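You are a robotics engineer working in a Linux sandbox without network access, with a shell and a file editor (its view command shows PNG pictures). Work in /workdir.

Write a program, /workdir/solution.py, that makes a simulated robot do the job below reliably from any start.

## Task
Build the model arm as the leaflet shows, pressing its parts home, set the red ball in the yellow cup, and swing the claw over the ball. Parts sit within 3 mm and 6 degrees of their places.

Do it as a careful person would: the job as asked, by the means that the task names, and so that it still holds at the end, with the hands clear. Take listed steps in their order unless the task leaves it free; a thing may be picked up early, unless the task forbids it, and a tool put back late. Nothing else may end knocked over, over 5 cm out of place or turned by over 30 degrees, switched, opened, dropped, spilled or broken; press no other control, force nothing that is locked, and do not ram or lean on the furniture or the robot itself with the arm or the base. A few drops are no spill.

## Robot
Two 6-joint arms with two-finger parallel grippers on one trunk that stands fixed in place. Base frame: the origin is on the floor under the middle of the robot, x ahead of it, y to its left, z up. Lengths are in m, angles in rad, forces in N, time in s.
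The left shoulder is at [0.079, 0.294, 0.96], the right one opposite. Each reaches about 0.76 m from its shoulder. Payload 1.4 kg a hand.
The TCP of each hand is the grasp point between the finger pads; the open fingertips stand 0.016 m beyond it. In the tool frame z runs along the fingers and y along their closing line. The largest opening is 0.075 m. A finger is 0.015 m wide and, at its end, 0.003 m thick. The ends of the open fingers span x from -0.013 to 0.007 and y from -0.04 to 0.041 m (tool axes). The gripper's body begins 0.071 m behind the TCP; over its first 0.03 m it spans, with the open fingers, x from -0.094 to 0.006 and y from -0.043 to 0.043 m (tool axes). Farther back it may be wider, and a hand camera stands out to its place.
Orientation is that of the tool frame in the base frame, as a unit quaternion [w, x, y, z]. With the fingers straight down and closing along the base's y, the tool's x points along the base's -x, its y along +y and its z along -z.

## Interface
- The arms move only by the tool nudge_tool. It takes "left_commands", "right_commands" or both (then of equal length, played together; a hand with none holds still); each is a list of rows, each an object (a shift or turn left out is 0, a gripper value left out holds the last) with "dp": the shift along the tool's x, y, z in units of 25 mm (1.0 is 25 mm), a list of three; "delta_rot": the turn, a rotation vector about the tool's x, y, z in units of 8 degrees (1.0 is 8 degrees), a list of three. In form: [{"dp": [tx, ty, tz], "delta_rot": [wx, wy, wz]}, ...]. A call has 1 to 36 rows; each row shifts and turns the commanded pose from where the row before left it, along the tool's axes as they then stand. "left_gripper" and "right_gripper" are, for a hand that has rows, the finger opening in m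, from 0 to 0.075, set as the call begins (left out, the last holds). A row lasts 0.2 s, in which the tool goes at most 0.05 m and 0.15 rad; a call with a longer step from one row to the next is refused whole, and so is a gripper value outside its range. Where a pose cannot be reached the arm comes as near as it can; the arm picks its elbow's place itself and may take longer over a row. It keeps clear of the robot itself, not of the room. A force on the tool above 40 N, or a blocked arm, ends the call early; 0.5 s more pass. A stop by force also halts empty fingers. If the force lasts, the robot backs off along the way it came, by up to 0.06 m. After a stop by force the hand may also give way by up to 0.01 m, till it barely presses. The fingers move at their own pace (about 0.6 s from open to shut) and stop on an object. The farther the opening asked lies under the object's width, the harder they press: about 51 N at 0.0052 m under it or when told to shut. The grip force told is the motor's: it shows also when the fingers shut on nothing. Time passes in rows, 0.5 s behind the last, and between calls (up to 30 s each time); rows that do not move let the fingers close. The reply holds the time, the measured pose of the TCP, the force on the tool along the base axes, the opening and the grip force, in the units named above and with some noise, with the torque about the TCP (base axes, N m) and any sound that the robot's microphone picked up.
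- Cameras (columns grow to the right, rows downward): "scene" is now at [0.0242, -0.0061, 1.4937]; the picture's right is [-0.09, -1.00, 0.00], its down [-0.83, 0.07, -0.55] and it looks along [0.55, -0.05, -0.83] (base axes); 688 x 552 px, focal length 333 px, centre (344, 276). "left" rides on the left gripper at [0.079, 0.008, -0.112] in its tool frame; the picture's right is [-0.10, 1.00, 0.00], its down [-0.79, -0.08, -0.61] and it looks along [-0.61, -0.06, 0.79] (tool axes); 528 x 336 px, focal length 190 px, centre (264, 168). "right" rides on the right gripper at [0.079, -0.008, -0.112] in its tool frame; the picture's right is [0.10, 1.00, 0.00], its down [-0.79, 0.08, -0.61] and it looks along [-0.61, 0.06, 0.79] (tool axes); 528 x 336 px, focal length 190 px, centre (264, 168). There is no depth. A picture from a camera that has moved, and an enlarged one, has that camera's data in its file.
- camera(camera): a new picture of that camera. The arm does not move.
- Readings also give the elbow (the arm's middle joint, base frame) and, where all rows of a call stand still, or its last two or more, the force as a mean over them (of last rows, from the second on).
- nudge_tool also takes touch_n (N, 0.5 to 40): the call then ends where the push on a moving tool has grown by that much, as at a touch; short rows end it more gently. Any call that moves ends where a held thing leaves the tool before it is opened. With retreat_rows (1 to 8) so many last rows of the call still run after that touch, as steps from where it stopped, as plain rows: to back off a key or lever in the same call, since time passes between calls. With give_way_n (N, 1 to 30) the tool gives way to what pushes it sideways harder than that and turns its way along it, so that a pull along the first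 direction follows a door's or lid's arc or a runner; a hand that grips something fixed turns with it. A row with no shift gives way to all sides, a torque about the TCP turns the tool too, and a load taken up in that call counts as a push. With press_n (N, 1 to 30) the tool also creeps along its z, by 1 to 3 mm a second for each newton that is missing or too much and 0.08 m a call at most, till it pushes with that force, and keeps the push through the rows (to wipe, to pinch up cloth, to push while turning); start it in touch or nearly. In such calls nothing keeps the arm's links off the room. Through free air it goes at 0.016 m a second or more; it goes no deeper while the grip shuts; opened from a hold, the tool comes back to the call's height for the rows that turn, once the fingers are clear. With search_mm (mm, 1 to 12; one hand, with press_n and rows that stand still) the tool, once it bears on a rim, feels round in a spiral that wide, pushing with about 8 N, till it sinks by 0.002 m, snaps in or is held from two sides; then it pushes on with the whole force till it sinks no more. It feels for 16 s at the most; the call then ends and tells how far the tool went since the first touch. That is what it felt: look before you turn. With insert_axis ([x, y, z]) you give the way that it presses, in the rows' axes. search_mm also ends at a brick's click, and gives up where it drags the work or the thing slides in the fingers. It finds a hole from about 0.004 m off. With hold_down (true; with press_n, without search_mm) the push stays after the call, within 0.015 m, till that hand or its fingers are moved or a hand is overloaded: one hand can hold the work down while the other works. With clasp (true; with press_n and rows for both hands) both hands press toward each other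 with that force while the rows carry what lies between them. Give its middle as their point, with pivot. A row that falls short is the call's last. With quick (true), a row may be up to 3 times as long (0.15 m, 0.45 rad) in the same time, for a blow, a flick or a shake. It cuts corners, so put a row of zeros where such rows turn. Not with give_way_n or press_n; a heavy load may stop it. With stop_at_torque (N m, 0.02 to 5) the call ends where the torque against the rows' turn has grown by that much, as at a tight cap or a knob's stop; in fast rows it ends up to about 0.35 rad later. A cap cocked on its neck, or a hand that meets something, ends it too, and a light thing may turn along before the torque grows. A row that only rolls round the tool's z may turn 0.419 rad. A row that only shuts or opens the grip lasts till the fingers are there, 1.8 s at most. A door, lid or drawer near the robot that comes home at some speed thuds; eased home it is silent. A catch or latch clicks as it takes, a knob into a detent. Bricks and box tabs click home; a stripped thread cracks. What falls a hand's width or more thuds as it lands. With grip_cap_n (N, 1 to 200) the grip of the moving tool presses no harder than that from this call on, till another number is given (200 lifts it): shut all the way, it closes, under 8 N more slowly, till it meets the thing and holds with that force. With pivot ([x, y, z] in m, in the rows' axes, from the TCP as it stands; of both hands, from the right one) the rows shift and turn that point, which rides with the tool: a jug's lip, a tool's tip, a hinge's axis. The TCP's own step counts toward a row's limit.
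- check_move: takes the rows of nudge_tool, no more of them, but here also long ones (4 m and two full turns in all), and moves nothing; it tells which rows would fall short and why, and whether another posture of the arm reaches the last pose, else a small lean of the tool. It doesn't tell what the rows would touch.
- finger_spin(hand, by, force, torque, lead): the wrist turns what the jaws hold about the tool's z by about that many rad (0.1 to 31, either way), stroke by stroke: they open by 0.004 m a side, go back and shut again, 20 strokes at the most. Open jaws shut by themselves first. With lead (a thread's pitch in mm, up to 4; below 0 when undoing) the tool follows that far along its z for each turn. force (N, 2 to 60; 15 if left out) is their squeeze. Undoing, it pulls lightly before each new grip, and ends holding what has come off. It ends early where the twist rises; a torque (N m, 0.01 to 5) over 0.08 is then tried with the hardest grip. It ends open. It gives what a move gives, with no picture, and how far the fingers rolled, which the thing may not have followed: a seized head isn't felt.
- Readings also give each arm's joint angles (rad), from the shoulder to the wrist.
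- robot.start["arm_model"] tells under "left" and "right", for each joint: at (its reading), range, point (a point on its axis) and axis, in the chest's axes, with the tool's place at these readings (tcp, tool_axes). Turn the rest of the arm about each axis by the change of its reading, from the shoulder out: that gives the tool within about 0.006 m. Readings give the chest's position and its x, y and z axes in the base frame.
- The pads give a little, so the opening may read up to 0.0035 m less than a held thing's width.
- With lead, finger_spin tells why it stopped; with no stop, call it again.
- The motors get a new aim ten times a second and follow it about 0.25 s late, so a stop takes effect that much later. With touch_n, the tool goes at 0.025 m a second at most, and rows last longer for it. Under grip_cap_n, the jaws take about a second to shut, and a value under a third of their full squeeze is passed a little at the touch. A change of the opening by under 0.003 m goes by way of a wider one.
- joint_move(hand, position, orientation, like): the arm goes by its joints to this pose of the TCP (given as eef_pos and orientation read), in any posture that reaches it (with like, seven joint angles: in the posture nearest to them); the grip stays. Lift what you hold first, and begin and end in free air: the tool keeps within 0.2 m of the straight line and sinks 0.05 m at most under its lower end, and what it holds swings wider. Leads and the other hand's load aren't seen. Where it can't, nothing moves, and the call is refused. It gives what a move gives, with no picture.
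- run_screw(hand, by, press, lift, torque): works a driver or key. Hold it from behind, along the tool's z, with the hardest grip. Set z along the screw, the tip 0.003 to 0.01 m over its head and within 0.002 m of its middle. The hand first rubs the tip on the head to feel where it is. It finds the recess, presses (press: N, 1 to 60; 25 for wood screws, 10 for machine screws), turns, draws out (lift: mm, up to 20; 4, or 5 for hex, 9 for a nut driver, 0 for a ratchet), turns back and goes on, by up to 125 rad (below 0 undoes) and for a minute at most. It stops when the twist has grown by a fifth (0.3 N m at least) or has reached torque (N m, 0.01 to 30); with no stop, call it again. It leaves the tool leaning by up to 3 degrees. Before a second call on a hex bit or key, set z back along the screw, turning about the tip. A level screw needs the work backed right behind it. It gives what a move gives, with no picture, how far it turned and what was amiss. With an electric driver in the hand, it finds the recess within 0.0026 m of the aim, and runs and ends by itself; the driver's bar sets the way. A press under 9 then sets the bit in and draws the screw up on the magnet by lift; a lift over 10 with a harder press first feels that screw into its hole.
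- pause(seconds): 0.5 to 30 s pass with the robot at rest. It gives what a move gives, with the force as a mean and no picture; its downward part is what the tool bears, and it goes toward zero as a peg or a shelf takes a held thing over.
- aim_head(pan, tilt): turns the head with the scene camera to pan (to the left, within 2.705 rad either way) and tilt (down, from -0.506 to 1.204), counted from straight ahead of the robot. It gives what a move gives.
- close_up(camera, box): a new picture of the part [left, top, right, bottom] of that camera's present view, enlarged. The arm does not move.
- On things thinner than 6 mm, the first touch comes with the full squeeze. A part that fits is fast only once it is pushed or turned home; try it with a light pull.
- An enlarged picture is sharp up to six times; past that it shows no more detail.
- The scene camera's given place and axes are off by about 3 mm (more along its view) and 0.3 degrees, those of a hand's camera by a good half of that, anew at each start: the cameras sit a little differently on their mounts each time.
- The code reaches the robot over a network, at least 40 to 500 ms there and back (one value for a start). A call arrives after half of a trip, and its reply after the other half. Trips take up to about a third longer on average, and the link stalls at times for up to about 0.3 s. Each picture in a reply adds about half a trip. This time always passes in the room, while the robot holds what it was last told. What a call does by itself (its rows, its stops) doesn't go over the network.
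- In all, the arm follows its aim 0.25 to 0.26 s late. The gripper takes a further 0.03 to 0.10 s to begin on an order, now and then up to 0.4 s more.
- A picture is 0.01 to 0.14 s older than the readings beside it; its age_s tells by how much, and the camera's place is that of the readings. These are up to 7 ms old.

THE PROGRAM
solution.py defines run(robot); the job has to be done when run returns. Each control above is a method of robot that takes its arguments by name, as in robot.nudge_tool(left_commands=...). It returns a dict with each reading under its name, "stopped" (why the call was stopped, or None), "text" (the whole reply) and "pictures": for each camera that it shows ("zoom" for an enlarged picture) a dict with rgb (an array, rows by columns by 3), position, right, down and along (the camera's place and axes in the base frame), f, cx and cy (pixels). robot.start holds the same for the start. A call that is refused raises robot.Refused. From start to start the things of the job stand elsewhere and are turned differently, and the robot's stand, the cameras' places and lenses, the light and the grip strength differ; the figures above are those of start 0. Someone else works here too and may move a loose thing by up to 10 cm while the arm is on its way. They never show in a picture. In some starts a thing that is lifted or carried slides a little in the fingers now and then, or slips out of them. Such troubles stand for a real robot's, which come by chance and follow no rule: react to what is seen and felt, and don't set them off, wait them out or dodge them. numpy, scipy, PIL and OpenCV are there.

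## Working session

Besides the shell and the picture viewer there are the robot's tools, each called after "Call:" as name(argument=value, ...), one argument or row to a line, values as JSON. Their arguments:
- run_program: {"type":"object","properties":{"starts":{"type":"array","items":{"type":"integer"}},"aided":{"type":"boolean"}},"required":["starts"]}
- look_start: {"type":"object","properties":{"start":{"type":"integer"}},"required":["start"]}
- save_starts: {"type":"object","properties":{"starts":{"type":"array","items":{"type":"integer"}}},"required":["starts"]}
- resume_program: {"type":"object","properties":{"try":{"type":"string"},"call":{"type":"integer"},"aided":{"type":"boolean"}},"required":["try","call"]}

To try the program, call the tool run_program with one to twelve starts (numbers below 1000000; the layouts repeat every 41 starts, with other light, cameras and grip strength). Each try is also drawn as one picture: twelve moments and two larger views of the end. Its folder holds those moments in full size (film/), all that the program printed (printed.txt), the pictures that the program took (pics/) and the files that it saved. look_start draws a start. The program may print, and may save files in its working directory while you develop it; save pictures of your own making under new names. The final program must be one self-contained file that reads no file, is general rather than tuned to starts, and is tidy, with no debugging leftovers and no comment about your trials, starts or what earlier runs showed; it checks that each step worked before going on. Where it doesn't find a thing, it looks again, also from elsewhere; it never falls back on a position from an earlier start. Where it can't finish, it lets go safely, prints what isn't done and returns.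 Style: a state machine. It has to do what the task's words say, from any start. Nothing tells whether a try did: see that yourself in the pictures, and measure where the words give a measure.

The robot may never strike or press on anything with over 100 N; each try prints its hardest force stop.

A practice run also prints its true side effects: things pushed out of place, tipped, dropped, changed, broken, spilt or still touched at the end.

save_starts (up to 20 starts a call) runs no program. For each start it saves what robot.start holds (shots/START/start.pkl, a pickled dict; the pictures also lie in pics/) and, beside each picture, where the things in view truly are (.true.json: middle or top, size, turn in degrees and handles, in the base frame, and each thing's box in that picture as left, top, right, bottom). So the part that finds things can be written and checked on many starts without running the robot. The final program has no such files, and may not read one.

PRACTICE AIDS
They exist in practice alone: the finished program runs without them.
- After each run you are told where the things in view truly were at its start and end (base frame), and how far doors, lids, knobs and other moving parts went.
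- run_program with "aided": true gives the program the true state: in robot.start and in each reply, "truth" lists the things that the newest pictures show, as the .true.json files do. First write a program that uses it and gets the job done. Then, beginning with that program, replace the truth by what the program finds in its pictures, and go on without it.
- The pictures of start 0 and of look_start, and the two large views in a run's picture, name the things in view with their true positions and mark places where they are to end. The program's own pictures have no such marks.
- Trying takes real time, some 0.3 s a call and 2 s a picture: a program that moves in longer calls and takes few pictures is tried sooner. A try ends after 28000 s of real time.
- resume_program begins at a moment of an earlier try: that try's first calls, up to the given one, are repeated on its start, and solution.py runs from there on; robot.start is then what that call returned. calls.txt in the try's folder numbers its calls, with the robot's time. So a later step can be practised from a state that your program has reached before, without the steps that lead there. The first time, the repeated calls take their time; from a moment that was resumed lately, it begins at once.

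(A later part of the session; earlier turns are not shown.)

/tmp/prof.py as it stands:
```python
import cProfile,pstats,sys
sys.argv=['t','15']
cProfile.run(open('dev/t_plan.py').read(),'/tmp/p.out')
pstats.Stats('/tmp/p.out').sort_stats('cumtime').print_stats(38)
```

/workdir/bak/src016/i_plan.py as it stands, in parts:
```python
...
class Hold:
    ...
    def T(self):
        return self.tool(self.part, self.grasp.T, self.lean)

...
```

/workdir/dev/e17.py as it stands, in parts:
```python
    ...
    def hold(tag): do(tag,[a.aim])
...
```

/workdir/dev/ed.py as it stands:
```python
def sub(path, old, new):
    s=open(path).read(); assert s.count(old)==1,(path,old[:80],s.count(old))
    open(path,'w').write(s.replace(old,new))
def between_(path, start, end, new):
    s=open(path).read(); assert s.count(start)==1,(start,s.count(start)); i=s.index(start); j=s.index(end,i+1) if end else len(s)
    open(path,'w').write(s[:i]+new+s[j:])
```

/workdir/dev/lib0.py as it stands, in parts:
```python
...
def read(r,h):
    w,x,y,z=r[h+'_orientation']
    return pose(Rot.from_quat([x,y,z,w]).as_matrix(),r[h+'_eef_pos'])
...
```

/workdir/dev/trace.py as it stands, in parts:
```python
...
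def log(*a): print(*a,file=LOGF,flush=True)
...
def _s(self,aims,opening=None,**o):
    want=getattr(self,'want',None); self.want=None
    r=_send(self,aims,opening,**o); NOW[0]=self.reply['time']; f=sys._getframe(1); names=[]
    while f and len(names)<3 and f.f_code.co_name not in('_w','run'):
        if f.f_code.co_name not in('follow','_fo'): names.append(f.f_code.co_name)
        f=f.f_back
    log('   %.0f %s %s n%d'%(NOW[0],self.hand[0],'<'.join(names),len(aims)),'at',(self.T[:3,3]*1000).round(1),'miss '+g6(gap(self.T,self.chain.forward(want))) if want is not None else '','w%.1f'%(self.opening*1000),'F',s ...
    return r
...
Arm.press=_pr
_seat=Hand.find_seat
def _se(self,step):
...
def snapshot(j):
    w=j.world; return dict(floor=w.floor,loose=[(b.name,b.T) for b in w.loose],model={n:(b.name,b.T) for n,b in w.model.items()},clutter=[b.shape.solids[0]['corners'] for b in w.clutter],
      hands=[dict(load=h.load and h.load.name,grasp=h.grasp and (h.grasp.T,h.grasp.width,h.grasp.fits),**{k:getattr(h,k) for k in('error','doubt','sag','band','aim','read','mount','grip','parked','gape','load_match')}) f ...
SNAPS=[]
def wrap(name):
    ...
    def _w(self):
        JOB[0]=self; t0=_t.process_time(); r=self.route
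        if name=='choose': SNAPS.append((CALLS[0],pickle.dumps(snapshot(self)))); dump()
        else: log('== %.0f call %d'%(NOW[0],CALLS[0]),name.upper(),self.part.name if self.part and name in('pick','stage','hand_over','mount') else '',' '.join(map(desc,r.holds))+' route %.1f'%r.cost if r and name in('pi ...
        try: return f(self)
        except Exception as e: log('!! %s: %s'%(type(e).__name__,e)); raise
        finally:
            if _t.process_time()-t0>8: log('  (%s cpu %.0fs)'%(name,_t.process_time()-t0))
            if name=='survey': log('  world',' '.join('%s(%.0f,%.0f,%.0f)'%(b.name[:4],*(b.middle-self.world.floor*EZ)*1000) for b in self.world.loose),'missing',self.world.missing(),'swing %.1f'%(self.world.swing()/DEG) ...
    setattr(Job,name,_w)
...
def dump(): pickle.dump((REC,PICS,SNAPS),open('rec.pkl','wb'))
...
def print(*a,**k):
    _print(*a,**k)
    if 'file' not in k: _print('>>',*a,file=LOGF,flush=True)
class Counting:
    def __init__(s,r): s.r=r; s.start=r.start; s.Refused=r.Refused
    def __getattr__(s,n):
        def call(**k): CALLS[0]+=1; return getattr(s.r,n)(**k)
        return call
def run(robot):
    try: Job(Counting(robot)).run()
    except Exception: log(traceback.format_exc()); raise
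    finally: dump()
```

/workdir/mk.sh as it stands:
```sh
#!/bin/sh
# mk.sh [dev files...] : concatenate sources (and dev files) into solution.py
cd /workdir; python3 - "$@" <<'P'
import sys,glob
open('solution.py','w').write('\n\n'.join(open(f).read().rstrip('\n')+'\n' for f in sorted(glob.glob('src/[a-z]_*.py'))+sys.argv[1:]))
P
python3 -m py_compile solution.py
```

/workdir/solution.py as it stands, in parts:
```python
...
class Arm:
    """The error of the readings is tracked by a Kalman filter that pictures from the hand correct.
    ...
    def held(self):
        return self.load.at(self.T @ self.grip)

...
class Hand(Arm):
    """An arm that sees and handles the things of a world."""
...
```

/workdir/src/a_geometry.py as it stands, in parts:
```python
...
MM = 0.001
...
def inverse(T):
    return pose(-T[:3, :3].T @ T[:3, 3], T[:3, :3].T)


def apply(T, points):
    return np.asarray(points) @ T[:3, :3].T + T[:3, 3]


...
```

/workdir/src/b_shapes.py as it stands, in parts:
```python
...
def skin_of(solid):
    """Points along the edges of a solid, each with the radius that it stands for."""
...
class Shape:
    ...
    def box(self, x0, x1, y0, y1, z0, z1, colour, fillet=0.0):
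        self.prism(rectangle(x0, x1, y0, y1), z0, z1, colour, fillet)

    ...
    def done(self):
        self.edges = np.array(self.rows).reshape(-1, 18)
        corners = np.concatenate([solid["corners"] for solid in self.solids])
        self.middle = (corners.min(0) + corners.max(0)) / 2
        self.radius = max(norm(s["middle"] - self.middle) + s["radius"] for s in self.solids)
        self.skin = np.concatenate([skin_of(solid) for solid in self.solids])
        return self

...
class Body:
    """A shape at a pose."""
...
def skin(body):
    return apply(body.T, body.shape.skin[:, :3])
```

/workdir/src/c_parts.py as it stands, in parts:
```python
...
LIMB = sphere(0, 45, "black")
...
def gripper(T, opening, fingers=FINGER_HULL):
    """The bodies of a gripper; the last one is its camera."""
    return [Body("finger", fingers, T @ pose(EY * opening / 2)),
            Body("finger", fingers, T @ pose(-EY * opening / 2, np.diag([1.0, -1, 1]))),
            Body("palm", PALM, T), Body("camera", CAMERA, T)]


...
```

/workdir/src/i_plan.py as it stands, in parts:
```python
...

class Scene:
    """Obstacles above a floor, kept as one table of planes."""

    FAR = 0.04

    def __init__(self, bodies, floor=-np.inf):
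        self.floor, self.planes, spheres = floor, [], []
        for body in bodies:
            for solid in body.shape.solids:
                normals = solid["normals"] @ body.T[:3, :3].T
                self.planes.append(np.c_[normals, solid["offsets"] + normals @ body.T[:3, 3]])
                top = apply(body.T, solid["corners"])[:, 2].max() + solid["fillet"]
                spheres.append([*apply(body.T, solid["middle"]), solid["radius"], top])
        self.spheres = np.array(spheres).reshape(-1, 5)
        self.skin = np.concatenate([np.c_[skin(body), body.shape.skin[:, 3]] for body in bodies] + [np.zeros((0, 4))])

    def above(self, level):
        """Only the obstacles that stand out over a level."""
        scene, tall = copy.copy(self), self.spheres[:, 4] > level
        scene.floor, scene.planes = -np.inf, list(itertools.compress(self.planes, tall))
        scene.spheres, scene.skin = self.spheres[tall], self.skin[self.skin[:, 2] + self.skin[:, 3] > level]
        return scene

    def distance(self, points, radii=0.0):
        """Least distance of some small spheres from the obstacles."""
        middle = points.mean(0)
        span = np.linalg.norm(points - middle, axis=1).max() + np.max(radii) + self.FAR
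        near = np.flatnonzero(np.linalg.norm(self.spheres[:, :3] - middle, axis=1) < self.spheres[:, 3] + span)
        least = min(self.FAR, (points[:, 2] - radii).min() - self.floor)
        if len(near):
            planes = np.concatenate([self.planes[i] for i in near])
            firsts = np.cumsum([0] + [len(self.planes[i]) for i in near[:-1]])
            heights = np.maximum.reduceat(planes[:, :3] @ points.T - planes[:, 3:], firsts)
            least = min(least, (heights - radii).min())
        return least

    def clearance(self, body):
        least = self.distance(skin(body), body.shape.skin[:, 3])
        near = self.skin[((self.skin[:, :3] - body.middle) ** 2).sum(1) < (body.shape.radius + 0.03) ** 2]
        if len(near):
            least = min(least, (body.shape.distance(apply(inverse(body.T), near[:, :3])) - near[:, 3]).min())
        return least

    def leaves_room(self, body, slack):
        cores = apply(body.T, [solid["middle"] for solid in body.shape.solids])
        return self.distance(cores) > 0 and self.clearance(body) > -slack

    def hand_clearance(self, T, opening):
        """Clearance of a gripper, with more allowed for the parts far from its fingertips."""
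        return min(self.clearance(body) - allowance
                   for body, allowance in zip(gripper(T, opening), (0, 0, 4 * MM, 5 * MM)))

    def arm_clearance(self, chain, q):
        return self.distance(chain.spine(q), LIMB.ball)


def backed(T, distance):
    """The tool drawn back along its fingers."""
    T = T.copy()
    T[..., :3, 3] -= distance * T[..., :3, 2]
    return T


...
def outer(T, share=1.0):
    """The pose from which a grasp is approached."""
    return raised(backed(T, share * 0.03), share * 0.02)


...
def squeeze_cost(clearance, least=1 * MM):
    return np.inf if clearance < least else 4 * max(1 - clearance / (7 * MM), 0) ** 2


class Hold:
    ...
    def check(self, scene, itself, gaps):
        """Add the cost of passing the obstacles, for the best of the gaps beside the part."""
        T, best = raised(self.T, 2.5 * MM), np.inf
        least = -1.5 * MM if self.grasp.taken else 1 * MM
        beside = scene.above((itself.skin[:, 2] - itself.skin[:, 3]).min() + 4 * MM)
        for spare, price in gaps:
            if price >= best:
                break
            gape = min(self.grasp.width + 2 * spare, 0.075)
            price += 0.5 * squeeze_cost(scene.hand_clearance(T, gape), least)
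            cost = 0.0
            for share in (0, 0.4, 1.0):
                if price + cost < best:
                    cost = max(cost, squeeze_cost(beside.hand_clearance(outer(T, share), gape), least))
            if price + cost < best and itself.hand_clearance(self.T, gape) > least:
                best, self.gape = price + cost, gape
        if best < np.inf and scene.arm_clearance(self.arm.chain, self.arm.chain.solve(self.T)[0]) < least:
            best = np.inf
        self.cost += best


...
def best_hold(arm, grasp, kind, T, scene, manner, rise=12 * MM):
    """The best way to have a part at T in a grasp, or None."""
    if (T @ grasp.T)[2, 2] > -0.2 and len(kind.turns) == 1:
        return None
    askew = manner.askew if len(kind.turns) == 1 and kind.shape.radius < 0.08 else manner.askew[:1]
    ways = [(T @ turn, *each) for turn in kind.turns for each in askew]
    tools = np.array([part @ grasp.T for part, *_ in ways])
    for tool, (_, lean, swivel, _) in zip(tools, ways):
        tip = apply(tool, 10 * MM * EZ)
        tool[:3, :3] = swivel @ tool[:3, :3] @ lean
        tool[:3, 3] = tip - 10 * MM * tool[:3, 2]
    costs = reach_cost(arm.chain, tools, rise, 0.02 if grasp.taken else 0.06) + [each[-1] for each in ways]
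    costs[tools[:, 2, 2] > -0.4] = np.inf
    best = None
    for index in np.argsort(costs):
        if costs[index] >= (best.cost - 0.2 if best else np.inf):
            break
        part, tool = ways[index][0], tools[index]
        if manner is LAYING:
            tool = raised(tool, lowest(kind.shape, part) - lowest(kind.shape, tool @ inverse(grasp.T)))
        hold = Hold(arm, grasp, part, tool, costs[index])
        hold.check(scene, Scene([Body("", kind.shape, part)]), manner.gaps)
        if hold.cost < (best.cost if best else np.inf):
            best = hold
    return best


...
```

```bash
cd /workdir; tail -5 /tmp/b.txt; python3 - <<'P'
exec(open('dev/ed.py').read())
between_('src/i_plan.py','class Scene:','def backed(','''class Scene:
    """Obstacles above a floor: convex solids, each with its planes, its skin and its bounding box.

    Distances are told only up to far.
    """

    def __init__(self, bodies, floor=-np.inf, far=0.04):
        self.floor, self.far, self.planes, self.skins, boxes = floor, far, [], [], []
        for body, solid in ((body, solid) for body in bodies for solid in body.shape.solids):
            normals, corners = solid["normals"] @ body.T[:3, :3].T, apply(body.T, solid["corners"])
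            self.planes.append(np.column_stack([normals, solid["offsets"] + normals @ body.T[:3, 3]]))
            self.skins.append(np.column_stack([apply(body.T, solid["skin"][:, :3]), solid["skin"][:, 3]]))
            boxes.append([corners.min(0) - solid["fillet"], corners.max(0) + solid["fillet"]])
        self.low, self.high = np.array(boxes).reshape(-1, 2, 3).swapaxes(0, 1)

    def narrowed(self, level=-np.inf):
        """The scene for close work, with only what stands out over a level."""
        scene = copy.copy(self)
        scene.far, scene.floor = 12 * MM, self.floor if level < self.floor else -np.inf
        scene.high = np.where(self.high[:, 2:] > level, self.high, -np.inf)
        return scene

    def near(self, points, radius):
        """The solids near some points, and the box in which they count."""
        low, high = points.min(0) - radius - self.far, points.max(0) + radius + self.far
        return np.flatnonzero(((self.low < high) & (self.high > low)).all(1)), low, high

    def distance(self, points, radii, near=None):
        """Least distance of some small spheres from the obstacles."""
        near = self.near(points, radii.max())[0] if near is None else near
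        bottoms = points[:, 2] - radii
        least = min(self.far, bottoms.min() - self.floor)
        if len(near):
            planes, some = [self.planes[i] for i in near], bottoms <= self.high[near, 2].max() + self.far
            firsts, planes = np.cumsum([0] + list(map(len, planes[:-1]))), np.concatenate(planes)
            heights = np.maximum.reduceat(points[some] @ planes[:, :3].T - planes[:, 3], firsts, axis=1)
            least = (heights - radii[some, None]).min(initial=least)
        return least

    def clearance(self, body):
        points, radii = skin(body), body.shape.skin[:, 3]
        near, low, high = self.near(points, radii.max())
        least = self.distance(points, radii, near)
        if len(near):
            theirs = np.concatenate([self.skins[i] for i in near])
            theirs = theirs[((theirs[:, :3] + theirs[:, 3:] > low) & (theirs[:, :3] - theirs[:, 3:] < high)).all(1)]
            least = (body.shape.distance(apply(inverse(body.T), theirs[:, :3])) - theirs[:, 3]).min(initial=least)
        return least

    def leaves_room(self, body, slack):
        cores = apply(body.T, [solid["middle"] for solid in body.shape.solids])
        return self.distance(cores, np.zeros(len(cores))) > 0 and self.clearance(body) > -slack

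    def hand_clearance(self, T, opening, hopeless=-np.inf):
        """Clearance of a gripper, with more allowed for the parts far from its fingertips."""
        least = np.inf
        for body, allowance in zip(gripper(T, opening), (0, 0, 4 * MM, 5 * MM)):
            if least > hopeless:
                least = min(least, self.clearance(body) - allowance)
        return least

    def arm_clearance(self, chain, q):
        spine = chain.spine(q)
        return self.distance(spine, np.full(len(spine), LIMB.ball))


''')
sub('src/i_plan.py','''        beside = scene.above((itself.skin[:, 2] - itself.skin[:, 3]).min() + 4 * MM)
''','''        whole, beside = scene.narrowed(), scene.narrowed(itself.low[:, 2].min() + 4 * MM)
''')
sub('src/i_plan.py','squeeze_cost(scene.hand_clearance(T, gape), least)','squeeze_cost(whole.hand_clearance(T, gape, least), least)')
sub('src/i_plan.py','beside.hand_clearance(outer(T, share), gape)','beside.hand_clearance(outer(T, share), gape, least)')
sub('src/i_plan.py','itself.hand_clearance(self.T, gape) > least','itself.hand_clearance(self.T, gape, least) > least')
sub('src/i_plan.py','''        hold.check(scene, Scene([Body("", kind.shape, part)]), manner.gaps)
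''','''        hold.check(scene, itself, manner.gaps)
''')
sub('src/i_plan.py','''    best = None
    for index in np.argsort(costs):
        if costs[index] >= (best.cost - 0.2 if best else np.inf):
            break
''','''    best, itself = None, None
    for index in np.argsort(costs):
        if costs[index] >= (best.cost - 0.2 if best else np.inf):
            break
        itself = itself or Scene([Body("", kind.shape, T)], far=7 * MM)
''')
sub('src/b_shapes.py','''        self.skin = np.concatenate([skin_of(solid) for solid in self.solids])
''','''        for solid in self.solids:
            solid["skin"] = skin_of(solid)
        self.skin = np.concatenate([solid["skin"] for solid in self.solids])
''')
P
grep -n "\.distance(\|\.above(\|\.skin\b" src/*.py | cut -c1-170; timeout 560 python3 /tmp/prof.py 2>&1 | cut -c1-190 | head -36
```

```text
total 324s
== start 16
10.9 left jaw PICK L(548,156,18)t20/g24L c1.9 HAND L(398,0,220)t61/g18 c0.0 R(398,0,220)t49/g42 c0.0 MOUN R(606,-329,151)t30/g42 c1.4 10s
12.6 right ja PICK L(557,-96,15)t49/g16 c1.6 HAND L(398,0,220)t64/g18 c0.0 R(398,0,220)t81/g42 c0.0 MOUN R(592,-351,151)t38/g42 c0.7 5s
total 170s
src/b_shapes.py:117:        self.skin = np.concatenate([solid["skin"] for solid in self.solids])
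src/b_shapes.py:124:        return pose(-turn @ self.middle * (1, 1, 0) - EZ * (self.skin[:, :3] @ up - self.skin[:, 3]).min(), turn)
src/b_shapes.py:188:    return apply(body.T, body.shape.skin[:, :3])
src/d_vision.py:249:    margin = body.shape.skin[:, 3].max() * view.f / norm(body.middle - view.eye) + 1
src/i_plan.py:45:        points, radii = skin(body), body.shape.skin[:, 3]
src/i_plan.py:47:        least = self.distance(points, radii, near)
src/i_plan.py:51:            least = (body.shape.distance(apply(inverse(body.T), theirs[:, :3])) - theirs[:, 3]).min(initial=least)
src/i_plan.py:56:        return self.distance(cores, np.zeros(len(cores))) > 0 and self.clearance(body) > -slack
src/i_plan.py:68:        return self.distance(spine, np.full(len(spine), LIMB.ball))
src/i_plan.py:147:    return (apply(T, shape.skin[:, :3])[:, 2] - shape.skin[:, 3]).min()
== start 15
13.0 boom PICK:jaw R(623,-237,13)t21/g30 c0.4 STAG:jaw R(394,73,18)t21/g30 c0.3 PICK L(374,295,5)t0/g38 c0.2 STAG L(400,190,5)t0/g38 c0.2 PICK R(400,190,5)t30/g38 c0.5 MOUN R(452,-179,135)t3
8.5 left jaw PICK L(394,73,18)t11/g28 c1.2 HAND L(385,70,160)t55/g22 c0.0 R(385,70,160)t37/g42 c0.0 MOUN R(571,-244,151)t30/g42 c1.7 7s
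8.4 right ja PICK L(498,-5,12)t14/g24 c0.5 HAND L(385,70,160)t26/g18 c0.0 R(385,70,160)t55/g42 c0.0 MOUN R(557,-266,151)t30/g42 c1.2 2s
total 57s
Mon Dec 21 21:17:54 2026    /tmp/p.out

         12233866 function calls (12111898 primitive calls) in 59.063 seconds

   Ordered by: cumulative time
   List reduced from 2370 to 38 due to restriction <38>

   ncalls  tottime  percall  cumtime  percall filename:lineno(function)
    396/1    0.012    0.000   59.073   59.073 {built-in method builtins.exec}
       30    0.007    0.000   56.504    1.883 /workdir/src/k_routes.py:268(next_route)
     8544    1.077    0.000   30.406    0.004 /workdir/src/i_plan.py:150(best_hold)
    33300    0.475    0.000   26.604    0.001 /workdir/src/i_plan.py:58(hand_clearance)
     9056    0.239    0.000   25.854    0.003 /workdir/src/i_plan.py:107(check)
    97650    3.643    0.000   25.218    0.000 /workdir/src/i_plan.py:44(clearance)
        2    0.003    0.001   22.644   11.322 /workdir/src/k_routes.py:202(aside)
       16    0.001    0.000   21.665    1.354 /workdir/src/k_routes.py:214(from_rest)
224890/117827    0.118    0.000   19.858    0.000 {built-in method builtins.min}
       28    0.001    0.000   19.793    0.707 /workdir/src/k_routes.py:297(<genexpr>)
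       61    0.044    0.001   17.782    0.292 /workdir/src/k_routes.py:31(holds)
        9    0.021    0.002   15.322    1.702 /workdir/src/k_routes.py:66(staged)
     6536    0.480    0.000   15.301    0.002 /workdir/src/i_plan.py:89(reach_cost)
       16    0.000    0.000   15.044    0.940 /workdir/src/k_routes.py:210(picks)
     9170   11.042    0.001   14.918    0.002 /workdir/src/e_kinematics.py:50(solve)
        7    0.092    0.013   12.503    1.786 /workdir/src/k_routes.py:142(passes)
       52    0.035    0.001   10.700    0.206 /workdir/src/k_routes.py:229(ease_of_pick)
       18    0.484    0.027    9.524    0.529 /workdir/src/k_routes.py:71(table)
   100046    4.833    0.000    8.292    0.000 /workdir/src/i_plan.py:32(distance)
       16    0.000    0.000    8.057    0.504 /workdir/src/k_routes.py:221(from_hand)
   971458    7.636    0.000    7.636    0.000 {method 'reduce' of 'numpy.ufunc' objects}
       30    0.001    0.000    7.076    0.236 /workdir/src/k_routes.py:184(onward)
      380    0.379    0.001    5.963    0.016 /workdir/src/k_routes.py:153(in_air)
```

```bash
cd /workdir; python3 - <<'P'
exec(open('dev/ed.py').read())
sub('dev/trace.py',"not in('follow','_fo')","not in('follow','_fo','play','_pr','_le')")
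sub('dev/trace.py',"_seat=Hand.find_seat","""_lean=Arm.lean
def _le(self,q,point,force):
    _lean(self,q,point,force)
    if self.load: log('      lean %.1f N'%force,'part-point',((self.held.T[:3,3]-point)*1000).round(1))
Arm.lean=_le
_seat=Hand.find_seat""")
sub('dev/trace.py',"'mount','grip','parked'","'mount','grip','first_grip','parked'")
sub('dev/trace.py',"if name=='survey': log","if name in('survey','search','verify'): log")
sub('dev/trace.py',"        def call(**k): CALLS[0]+=1; return getattr(s.r,n)(**k)","""        def call(**k):
            CALLS[0]+=1
            if CALLS[0]>CAP: raise Capped()
            return getattr(s.r,n)(**k)""")
sub('dev/trace.py',"class Counting:","CAP=260\nclass Capped(BaseException): pass\nclass Counting:")
sub('dev/trace.py',"    except Exception: log(","    except Capped: print('capped at',CAP)\n    except Exception: log(")
sub('dev/trace.py',"    finally: dump()","    finally: dump(); print('calls %d, time %.0f, cpu %.0f'%(CALLS[0],NOW[0],_t.process_time()))")
P
cat > dev/brief.sh <<'E'
#!/bin/sh
# brief.sh run from-pattern to-pattern
sed -n "/${2:-==}/,/${3:-zzz}/p" runs/$1/log.txt | awk '/fit#/{split($1,a,"[#/]"); no=a[2]; next} /seat: /{if(p)print p; p=""; s="#" no " " $0; sub(/ +seat: part is off/," off",s); next} /<line_up| line_up</{lu++; next} / (lean|press)</{if(s){print s, "lu" lu; lu=0; s=""}; h=($0~/snap/)?"SNAP":""; next} /(press|lean) [0-9.]+ N/{x=$0; sub(/.*part-point/,"",x); gsub(/ +/," ",x); p=p " " substr($1,1,1) $2 x h; next} /go<fit_part|let_go<fit/{if(p)print p; p=""; if(s)print "    after" s; s=""; next} /^(==|!!|>>|  world|  \()/{if(p)print p; p=""; print}' | cut -c1-${W:-260}
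E
./mk.sh dev/trace.py; python3 -m pyflakes solution.py 2>&1 | head; cp -r src bak/src018
```

```text
python3.13: No module named pyflakes
```

Call:
run_program(
  starts=[1,4,8,9],
)

```text
start 1: the program ran to its end; ended at 366 s after 260 calls; force stops 0; side effects: arm controller is still touched; picture: runs/018_start1/film.png
truly, at the start (base frame, m): arm base middle [0.522, -0.425, 0.753], turned -2.0 degrees; counterweight middle [0.516, -0.082, 0.75], turned -72.0 degrees; claw jaw middle [0.42, -0.072, 0.756], turned -175.0 degrees; counterweight middle [0.529, -0.214, 0.745], turned -162.0 degrees; claw jaw middle [0.514, -0.292, 0.751], turned 6.0 degrees; red ball middle [0.463, -0.566, 0.766], turned -107.0 degrees; arm controller middle [0.525, 0.18, 0.761], turned -90.0 degrees; blue-hub motor middle [0.562, 0.018, 0.761], turned -69.0 degrees; ball cup middle [0.495, 0.005, 0.755], turned -90.0 degrees; orange-hub motor middle [0.49, 0.092, 0.766], turned -90.0 degrees; slanted strut middle [0.367, 0.069, 0.782], turned 89.0 degrees; boom middle [0.426, 0.102, 0.767], turned -90.0 degrees; green-hub motor middle [0.43, -0.234, 0.756], turned 168.0 degrees; turntable middle [0.477, -0.424, 0.766], turned to 0.0 degrees (shut 0.0, open 100.0); main keyboard grave key middle [0.459, -0.646, 0.757], slid to -0.0 (shut 0.0, open 0.004); main keyboard first control key middle [0.387, -0.669, 0.757], slid to -0.0 (shut 0.0, open 0.004)
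truly, at the end (base frame, m): arm base middle [0.522, -0.425, 0.753], turned -2.0 degrees; counterweight middle [0.516, -0.082, 0.75], turned -72.0 degrees; claw jaw middle [0.42, -0.072, 0.756], turned -175.0 degrees; counterweight middle [0.529, -0.214, 0.745], turned -162.0 degrees; claw jaw middle [0.514, -0.292, 0.751], turned 6.0 degrees; red ball middle [0.463, -0.566, 0.766], turned -107.0 degrees; arm controller middle [0.404, -0.418, 0.782], turned -2.0 degrees; blue-hub motor middle [0.548, -0.476, 0.772], turned -3.0 degrees; ball cup middle [0.637, -0.43, 0.766], turned -168.0 degrees; orange-hub motor middle [0.49, 0.092, 0.766], turned -90.0 degrees; slanted strut middle [0.367, 0.069, 0.782], turned 89.0 degrees; boom middle [0.426, 0.102, 0.767], turned -90.0 degrees; green-hub motor middle [0.43, -0.234, 0.756], turned 168.0 degrees; turntable middle [0.477, -0.424, 0.766], turned to 0.0 degrees (shut 0.0, open 100.0); main keyboard grave key middle [0.459, -0.646, 0.757], slid to -0.0 (shut 0.0, open 0.004); programming lead square plug middle [0.716, -0.476, 0.745], turned 93.0 degrees
truly, parts that move: turntable turns from 0 (shut) to 100 (open) degrees: 0 at the start, 0 to 0 on the way, 0 at the end; main keyboard grave key slides from 0 (shut) to 4 (open) mm: -0 at the start, -0 to -0 on the way, -0 at the end; main keyboard first control key slides from 0 (shut) to 4 (open) mm: -0 at the start, -0 to -0 on the way, -0 at the end; main keyboard first system key slides from 0 (shut) to 4 (open) mm: -0 at the start, -0 to -0 on the way, -0 at the end; main keyboard first shift key slides from 0 (shut) to 4 (open) mm: -0 at the start, -0 to -0 on the way, -0 at the end; spare mouse second button slides from 0 (shut) to 1 (open) mm: -0 at the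 start, -0 to -0 on the way, -0 at the end; spare mouse wheel turns from 0 (shut) to 360 (open) degrees: -0 at the start, -0 to -0 on the way, -0 at the end; main keyboard escape key slides from 0 (shut) to 4 (open) mm: -0 at the start, -0 to -0 on the way, -0 at the end
Trouble: the cup is not where it was seen.
The cup is in place.
The blue motor is in place.
capped at 260
calls 261, time 366, cpu 52

start 4: the program ran to its end; ended at 488 s after 260 calls; force stops 0; side effects: none; picture: runs/018_start4/film.png
truly, at the start (base frame, m): arm base middle [0.509, -0.244, 0.753], turned 89.0 degrees; counterweight middle [0.403, 0.084, 0.745], turned 144.0 degrees; claw jaw middle [0.602, -0.022, 0.779], turned -90.0 degrees; counterweight middle [0.474, -0.037, 0.75], turned -90.0 degrees; claw jaw middle [0.55, -0.022, 0.779], turned 90.0 degrees; red ball middle [0.563, -0.464, 0.766], turned -112.0 degrees; arm controller middle [0.575, 0.28, 0.761], turned -90.0 degrees; blue-hub motor middle [0.602, 0.213, 0.761], turned 26.0 degrees; ball cup middle [0.545, 0.105, 0.755], turned -90.0 degrees; orange-hub motor middle [0.54, 0.192, 0.766], turned -90.0 degrees; slanted strut middle [0.607, 0.087, 0.787], turned 105.0 degrees; boom middle [0.476, 0.202, 0.767], turned -90.0 degrees; green-hub motor middle [0.472, 0.037, 0.761], turned -90.0 degrees; turntable middle [0.509, -0.289, 0.766], turned to 0.0 degrees (shut 0.0, open 100.0); arm parts board middle [0.54, 0.13, 0.774], turned -90.0 degrees
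truly, at the end (base frame, m): arm base middle [0.509, -0.244, 0.753], turned 89.0 degrees; counterweight middle [0.403, 0.084, 0.745], turned 144.0 degrees; claw jaw middle [0.602, -0.022, 0.779], turned -90.0 degrees; counterweight middle [0.474, -0.037, 0.75], turned -90.0 degrees; claw jaw middle [0.55, -0.022, 0.779], turned 90.0 degrees; red ball middle [0.563, -0.464, 0.766], turned -112.0 degrees; arm controller middle [0.546, -0.349, 0.78], turned 75.0 degrees; blue-hub motor middle [0.56, -0.216, 0.772], turned 89.0 degrees; ball cup middle [0.51, -0.129, 0.766], turned -123.0 degrees; orange-hub motor middle [0.54, 0.192, 0.766], turned -90.0 degrees; slanted strut middle [0.607, 0.087, 0.787], turned 105.0 degrees; boom middle [0.476, 0.202, 0.767], turned -90.0 degrees; green-hub motor middle [0.472, 0.037, 0.761], turned -90.0 degrees; main keyboard first control key middle [0.437, -0.569, 0.757], slid to -0.0 (shut 0.0, open 0.004); main keyboard first system key middle [0.443, -0.592, 0.757], slid to -0.0 (shut 0.0, open 0.004); main keyboard first alt key middle [0.45, -0.615, 0.757], slid to -0.0 (shut 0.0, open 0.004)
truly, parts that move: turntable turns from 0 (shut) to 100 (open) degrees: 0 at the start, 0 to 0 on the way, 0 at the end; main keyboard first control key slides from 0 (shut) to 4 (open) mm: -0 at the start, -0 to -0 on the way, -0 at the end; main keyboard first system key slides from 0 (shut) to 4 (open) mm: -0 at the start, -0 to -0 on the way, -0 at the end; main keyboard first shift key slides from 0 (shut) to 4 (open) mm: -0 at the start, -0 to -0 on the way, -0 at the end; main keyboard first alt key slides from 0 (shut) to 4 (open) mm: -0 at the start, -0 to -0 on the way, -0 at the end; spare mouse second button slides from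 0 (shut) to 1 (open) mm: -0 at the start, -0 to -0 on the way, -0 at the end; main keyboard escape key slides from 0 (shut) to 4 (open) mm: -0 at the start, -0 to -0 on the way, -0 at the end; main keyboard grave key slides from 0 (shut) to 4 (open) mm: -0 at the start, -0 to -0 on the way, -0 at the end
The cup is in place.
The blue motor is in place.
Trouble: the controller does not show in the other hand.
Trouble: the controller does not show in the other hand.
Trouble: the right fingers shut to 0 mm on the controller.
Trouble: the controller does not show in the other hand.
Trouble: the controller is not where it was seen.
capped at 260
calls 261, time 484, cpu 69

start 8: the program ran to its end; ended at 383 s after 260 calls; force stops 0; side effects: arm turn motor is still touched; picture: runs/018_start8/film.png
truly, at the start (base frame, m): arm base middle [0.465, -0.215, 0.753], turned -89.0 degrees; counterweight middle [0.367, 0.062, 0.745], turned 67.0 degrees; claw jaw middle [0.39, -0.027, 0.751], turned 94.0 degrees; counterweight middle [0.371, 0.244, 0.745], turned 132.0 degrees; claw jaw middle [0.657, -0.203, 0.751], turned 153.0 degrees; red ball middle [0.626, -0.36, 0.766], turned -113.0 degrees; arm controller middle [0.525, 0.33, 0.761], turned -90.0 degrees; blue-hub motor middle [0.556, 0.242, 0.761], turned -90.0 degrees; ball cup middle [0.546, 0.168, 0.755], turned 47.0 degrees; orange-hub motor middle [0.49, 0.242, 0.766], turned -90.0 degrees; slanted strut middle [0.491, 0.091, 0.787], turned -5.0 degrees; boom middle [0.426, 0.252, 0.767], turned -90.0 degrees; green-hub motor middle [0.472, 0.037, 0.761], turned -172.0 degrees; turntable middle [0.464, -0.17, 0.766], turned to 0.0 degrees (shut 0.0, open 100.0); arm parts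 board middle [0.49, 0.18, 0.774], turned -90.0 degrees; arm leaflet middle [0.695, 0.068, 0.873], turned -90.0 degrees
truly, at the end (base frame, m): arm base middle [0.465, -0.215, 0.753], turned -89.0 degrees; counterweight middle [0.367, 0.062, 0.745], turned 67.0 degrees; claw jaw middle [0.39, -0.027, 0.751], turned 94.0 degrees; counterweight middle [0.371, 0.244, 0.745], turned 132.0 degrees; claw jaw middle [0.657, -0.203, 0.751], turned 153.0 degrees; red ball middle [0.626, -0.36, 0.766], turned -113.0 degrees; arm controller middle [0.525, 0.33, 0.761], turned -90.0 degrees; blue-hub motor middle [0.412, -0.243, 0.824], turned -89.0 degrees; ball cup middle [0.467, -0.33, 0.766], turned 57.0 degrees; orange-hub motor middle [0.49, 0.242, 0.766], turned -90.0 degrees; slanted strut middle [0.491, 0.091, 0.787], turned -5.0 degrees; boom middle [0.426, 0.252, 0.767], turned -90.0 degrees; green-hub motor middle [0.472, 0.037, 0.761], turned -172.0 degrees; turntable middle [0.464, -0.17, 0.766], turned to 0.0 degrees (shut 0.0, open 100.0); main keyboard escape key middle [0.485, -0.489, 0.757], slid to -0.0 (shut 0.0, open 0.004); main keyboard grave key middle [0.459, -0.496, 0.757], slid to -0.0 (shut 0.0, open 0.004)
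truly, parts that move: turntable turns from 0 (shut) to 100 (open) degrees: 0 at the start, 0 to 0 on the way, 0 at the end; main keyboard first system key slides from 0 (shut) to 4 (open) mm: -0 at the start, -0 to -0 on the way, -0 at the end; main keyboard first alt key slides from 0 (shut) to 4 (open) mm: -0 at the start, -0 to -0 on the way, -0 at the end; main keyboard first control key slides from 0 (shut) to 4 (open) mm: -0 at the start, -0 to -0 on the way, -0 at the end; main keyboard escape key slides from 0 (shut) to 4 (open) mm: -0 at the start, -0 to -0 on the way, -0 at the end; main keyboard grave key slides from 0 (shut) to 4 (open) mm: -0 at the start, -0 to -0 on the way, -0 at the end; main keyboard tab key slides from 0 (shut) to 4 (open) mm: -0 at the start, -0 to -0 on the way, -0 at the end
Trouble: the cup does not go home.
The cup is in place.
capped at 260
calls 261, time 383, cpu 52

start 9: the program ran to its end; ended at 469 s after 260 calls; force stops 0; side effects: arm turn motor is still touched; picture: runs/018_start9/film.png
truly, at the start (base frame, m): arm base middle [0.493, -0.16, 0.753], turned -89.0 degrees; counterweight middle [0.369, 0.082, 0.745], turned -106.0 degrees; claw jaw middle [0.654, -0.189, 0.751], turned 162.0 degrees; counterweight middle [0.37, 0.207, 0.745], turned -169.0 degrees; claw jaw middle [0.485, 0.078, 0.756], turned 26.0 degrees; red ball middle [0.459, -0.361, 0.766], turned -108.0 degrees; arm controller middle [0.539, 0.374, 0.761], turned 66.0 degrees; blue-hub motor middle [0.556, 0.292, 0.761], turned -90.0 degrees; ball cup middle [0.501, 0.183, 0.755], turned 10.0 degrees; orange-hub motor middle [0.49, 0.292, 0.766], turned -90.0 degrees; slanted strut middle [0.561, 0.124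, 0.787], turned -112.0 degrees; boom middle [0.426, 0.302, 0.767], turned -90.0 degrees; green-hub motor middle [0.422, 0.137, 0.761], turned -90.0 degrees; arm parts board middle [0.49, 0.23, 0.774], turned -90.0 degrees; turntable middle [0.493, -0.115, 0.766], turned to 0.0 degrees (shut 0.0, open 100.0); link lead second plug middle [0.66, 0.364, 0.744], turned 163.0 degrees
truly, at the end (base frame, m): arm base middle [0.494, -0.16, 0.753], turned -89.0 degrees; counterweight middle [0.369, 0.082, 0.745], turned -106.0 degrees; claw jaw middle [0.654, -0.189, 0.751], turned 162.0 degrees; counterweight middle [0.37, 0.207, 0.745], turned -169.0 degrees; claw jaw middle [0.485, 0.078, 0.756], turned 26.0 degrees; red ball middle [0.459, -0.361, 0.766], turned -108.0 degrees; arm controller middle [0.539, 0.374, 0.761], turned 66.0 degrees; blue-hub motor middle [0.447, -0.19, 0.822], turned -90.0 degrees; ball cup middle [0.495, -0.275, 0.766], turned -18.0 degrees; orange-hub motor middle [0.49, 0.292, 0.766], turned -90.0 degrees; slanted strut middle [0.561, 0.124, 0.787], turned -112.0 degrees; boom middle [0.426, 0.302, 0.767], turned -90.0 degrees; green-hub motor middle [0.423, 0.137, 0.761], turned -90.0 degrees; turntable middle [0.493, -0.115, 0.766], turned to 0.0 degrees (shut 0.0, open 100.0); main keyboard escape key middle [0.485, -0.439, 0.757], slid to -0.0 (shut 0.0, open 0.004); main keyboard grave key middle [0.459, -0.446, 0.757], slid to -0.0 (shut 0.0, open 0.004)
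truly, parts that move: turntable turns from 0 (shut) to 100 (open) degrees: 0 at the start, 0 to 0 on the way, 0 at the end; main keyboard first system key slides from 0 (shut) to 4 (open) mm: -0 at the start, -0 to -0 on the way, -0 at the end; main keyboard first control key slides from 0 (shut) to 4 (open) mm: -0 at the start, -0 to -0 on the way, -0 at the end; main keyboard letter x key slides from 0 (shut) to 4 (open) mm: -0 at the start, -0 to -0 on the way, -0 at the end; main keyboard first alt key slides from 0 (shut) to 4 (open) mm: -0 at the start, -0 to -0 on the way, -0 at the end; main keyboard space key slides from 0 (shut) to 4 (open) mm: -0 at the start, -0 to -0 on the way, -0 at the end; main keyboard escape key slides from 0 (shut) to 4 (open) mm: -0 at the start, -0 to -0 on the way, -0 at the end; main keyboard grave key slides from 0 (shut) to 4 (open) mm: -0 at the start, -0 to -0 on the way, -0 at the end
The cup is in place.
Trouble: the blue motor does not go home.
Trouble: the blue is not where it was seen.
capped at 260
calls 261, time 469, cpu 81
```

```bash
cd /workdir; for s in 1 4; do echo "#### $s"; dev/brief.sh 018_start$s; done
```

```text
#### 1
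== 0 call 0 BEGIN  
== 0 call 3 SURVEY  
  (survey cpu 16s)
  world leaf(679,-84,131) boar(494,29,33) ball(468,-571,26) cup(499,4,15) cont(529,179,20) boom(430,101,27) stru(371,69,42) oran(494,91,26) blue(566,17,20) gree(434,-236,15) weig(533,-216,6) weig(520,-83,11) jaw(424,-73,16) jaw(518,-294,10) missing [] swing 55
== 0 call 12 PICK cup R(499,4,5)t30/g58 c0.4 route 1.6
!! Trouble: the cup is not where it was seen
>> Trouble: the cup is not where it was seen.
== 31 call 16 RECOVER  
== 36 call 18 SURVEY  
  world leaf(679,-84,131) boar(494,29,33) ball(468,-570,26) cont(529,179,20) boom(430,101,27) stru(371,69,42) oran(494,91,26) blue(566,17,20) gree(435,-236,15) weig(533,-216,6) weig(520,-83,11) jaw(424,-73,16) jaw(518,-294,10) cup(533,-39,15) missing [] swing 
== 42 call 29 PICK cup R(533,-39,5)t38/g58 c0.5 route 2.2
== 67 call 40 MOUNT cup R(642,-432,16)t39/g58 c0.4 route 0.4
#8 off [2.8 -0.2 15.9 | -0.3 -1.5 -0.0] swing 55.0 grip [1.3 -2.9 0.2 | 0.1 -0.5 -0.1] lu3
 l0.0 [-0.3 0.6 5.8] l1.5 [-1.2 0.8 2.6] p2 [-1.1 0.3 -1.8]SNAP
== 87 call 54 INSPECT  
>> The cup is in place.
== 87 call 55 PICK blue L(566,17,5)t30/g45 c0.6 route 4.6
== 118 call 71 STAGE blue L(495,-25,5)t30/g45 c0.1 route 3.3
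 p1 [ 1. 1.1 -1.5]
== 138 call 83 PICK blue R(494,-23,5)t10/g45 c0.1 route 0.3
== 162 call 95 MOUNT blue R(553,-479,16)t11/g45 c0.0 route 0.0
#22 off [-0.0 -0.6 12.6 | 0.2 -0.3 0.2] swing 55.7 grip [-1.0 -3.4 -0.0 | 0.1 0.1 -0.8] lu2
 l0.0 [-0.6 1. 7.5] l1.5 [-0.1 0.9 7.3] l3.0 [-0.8 0.5 5.7] p2 [-0.3 1.4 1.6] p2 [-0.4 0.9 1.8] p4 [-0.3 1.2 -0.8] p4 [-0.2 -0.1 0.2]SNAP
== 184 call 111 INSPECT  
>> The blue motor is in place.
== 184 call 112 PICK controller L(529,179,5)t30/g66 c0.1 route 5.1
== 205 call 123 STAGE controller L(495,-25,5)t30/g66 c0.1 route 4.3
 p1 [-1.2 0.1 -0.7]
== 226 call 137 PICK controller R(494,-25,5)t10/g66 c0.0 route 1.1
== 251 call 149 MOUNT controller R(408,-424,16)t10/g54 c1.7 route 1.7
#39 off [3.2 2.1 13.7 | -0.1 -0.4 0.1] swing 55.1 grip [3.1 -0.1 0.7 | 0.3 -0.0 -0.2] lu15
 l0.0 [-0.8 -0.4 9. ] l1.5 [-1. -0.2 8.7] l3.0 [-0.7 0.1 8.8] l4.5 [-1. 0.1 8.5]
    after#40 off [1.3 2.3 10.4 | -0.2 0.2 0.1] swing 55.2 grip [3.1 -0.1 0.7 | 0.3 0.0 -0.2]
#45 off [4.9 0.1 17.4 | -0.8 -0.3 -0.2] swing 55.0 grip [3.1 -0.1 0.8 | 0.3 -0.0 -0.3] lu19
 l0.0 [-0.6 -0.2 9.1] l1.5 [-0.6 -0.6 9. ] l3.0 [-0.5 -0.2 8.9] l4.5 [-0.6 -0.4 8.6]
    after#46 off [1.8 2.7 10.3 | -0.1 0.7 -0.3] swing 55.3 grip [3.1 -0.1 0.7 | 0.5 -0.0 -0.2]
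#51 off [6.0 1.2 16.0 | -0.5 -0.1 -0.0] swing 55.1 grip [3.1 -0.2 0.7 | 0.5 -0.0 -0.2] lu13
 l0.0 [-0.2 -0.7 9.2] l1.5 [-0.3 -0.5 8.9] l3.0 [-0.1 -0.2 8.9] l4.5 [0.2 0.4 8.7]
    after#52 off [3.2 2.5 10.4 | -0.1 0.8 -0.1] swing 55.0 grip [3.1 -0.2 0.8 | 0.5 -0.0 -0.2]
#57 off [3.1 1.2 15.5 | -0.9 -0.2 0.3] swing 55.1 grip [3.1 -0.1 0.7 | 0.5 0.0 -0.2] lu17
 l0.0 [-0.2 0. 8.9] l1.5 [-0.1 0.3 8.8] l3.0 [-0. 0.5 8.6] l4.5 [-0.3 0.1 8.5]
>> capped at 260
>> calls 261, time 366, cpu 52
#### 4
== 0 call 0 BEGIN  
== 0 call 3 SURVEY  
  (survey cpu 19s)
  world leaf(724,18,131) boar(539,132,33) ball(560,-464,26) cup(544,107,15) cont(575,283,20) boom(475,205,27) stru(606,89,47) oran(539,195,26) gree(470,39,20) blue(601,215,20) weig(401,86,5) weig(472,-36,10) jaw(546,-21,40) jaw(602,-21,40) missing [] swing 54.
== 0 call 12 PICK cup L(544,107,5)t38/g58 c0.5 route 2.2
== 46 call 23 MOUNT cup L(509,-128,16)t38/g58 c0.3 route 0.3
#6 off [-0.1 -0.6 10.5 | -1.3 -0.4 0.0] swing 55.8 grip [0.9 -2.4 1.1 | -0.1 -0.5 -0.0] lu10
 l0.0 [ 0.3 -0.1 10. ] l1.5 [-0.6 0.7 6.9] l3.0 [-0.1 0.3 6.6] l4.5 [-0.3 -1.5 0.5]SNAP
== 80 call 45 INSPECT  
>> The cup is in place.
== 80 call 46 PICK blue L(601,215,5)t30/g45 c0.1 route 5.5
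== 102 call 58 STAGE blue L(545,75,5)t30/g45 c0.1 route 4.6
 p1 [-1.1 1.3 0.5]
== 123 call 69 PICK blue R(545,76,5)t38/g45 c0.1 route 1.5
== 155 call 84 MOUNT blue R(557,-216,16)t37/g45 c0.2 route 0.2
#21 off [2.4 0.5 14.2 | 1.1 -1.0 0.6] swing 54.4 grip [0.4 -0.9 0.0 | 0.5 1.2 0.1] lu12
 l0.0 [-1.9 0.1 6.6] l1.5 [-1.8 0. 5.4] p2 [-1.8 1.7 0.1]SNAP
== 189 call 107 INSPECT  
>> The blue motor is in place.
== 189 call 108 PICK controller L(575,283,5)t50/g66 c0.2 route 8.7
== 220 call 123 HAND_OVER controller L(473,70,160)t60/g60 c0.0 R(473,70,160)t54/g66 c0.0 route 7.2
!! Trouble: the controller does not show in the other hand
>> Trouble: the controller does not show in the other hand.
== 237 call 131 RECOVER  
== 244 call 134 SURVEY  
  world leaf(724,18,131) boar(539,134,33) ball(560,-464,26) boom(474,205,27) stru(606,89,47) oran(539,194,26) gree(470,39,20) weig(401,86,5) weig(472,-36,10) jaw(546,-20,40) jaw(602,-21,40) missing [] swing 55.1
== 257 call 147 HAND_OVER controller L(473,70,160)t60/g60 c0.0 R(473,70,160)t59/g66 c0.0 route 7.9
!! Trouble: the controller does not show in the other hand
>> Trouble: the controller does not show in the other hand.
== 277 call 151 RECOVER  
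== 284 call 154 SURVEY  
  world leaf(724,18,131) boar(539,134,33) ball(560,-464,26) boom(474,205,27) stru(606,89,47) oran(539,194,26) gree(470,39,20) weig(401,86,5) weig(472,-36,10) jaw(546,-20,40) jaw(602,-21,40) missing [] swing 55.1
== 298 call 167 HAND_OVER controller L(473,70,160)t50/g60 c0.0 R(473,70,160)t55/g66 c0.0 route 7.9
!! Trouble: the right fingers shut to 0 mm on the controller
>> Trouble: the right fingers shut to 0 mm on the controller.
== 339 call 183 RECOVER  
== 346 call 186 SURVEY  
  world leaf(724,18,131) boar(539,134,33) ball(560,-464,26) boom(474,205,27) stru(606,89,47) oran(539,194,26) gree(470,39,20) weig(401,86,5) weig(472,-36,10) jaw(546,-20,40) jaw(602,-21,40) missing [] swing 55.0
== 359 call 199 HAND_OVER controller L(473,70,160)t60/g60 c0.0 R(473,70,160)t54/g66 c0.0 route 8.3
!! Trouble: the controller does not show in the other hand
>> Trouble: the controller does not show in the other hand.
== 381 call 203 RECOVER  
== 388 call 206 SURVEY  
  world leaf(724,18,131) boar(540,134,32) ball(560,-464,26) boom(474,205,27) stru(606,89,47) oran(539,194,26) gree(470,39,20) weig(401,86,5) weig(472,-36,10) jaw(547,-21,41) jaw(602,-21,40) missing [] swing 55.0
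== 400 call 219 HAND_OVER controller L(473,70,160)t59/g60 c0.0 R(473,70,160)t64/g66 c0.0 route 8.6
== 445 call 238 STAGE controller R(536,-345,41)t25/g66 c0.1 route 0.1
 p1 [-2.6 -1.2 -1.7]
!! Trouble: the controller is not where it was seen
>> Trouble: the controller is not where it was seen.
== 475 call 250 RECOVER  
== 480 call 252 SURVEY  
  world leaf(724,18,131) boar(540,134,32) ball(560,-464,26) boom(474,205,27) stru(606,89,47) oran(539,194,26) gree(470,39,20) weig(401,86,5) weig(472,-36,10) jaw(547,-21,41) jaw(602,-21,40) missing ['controller'] swing 55.0
>> capped at 260
>> calls 261, time 484, cpu 69
```

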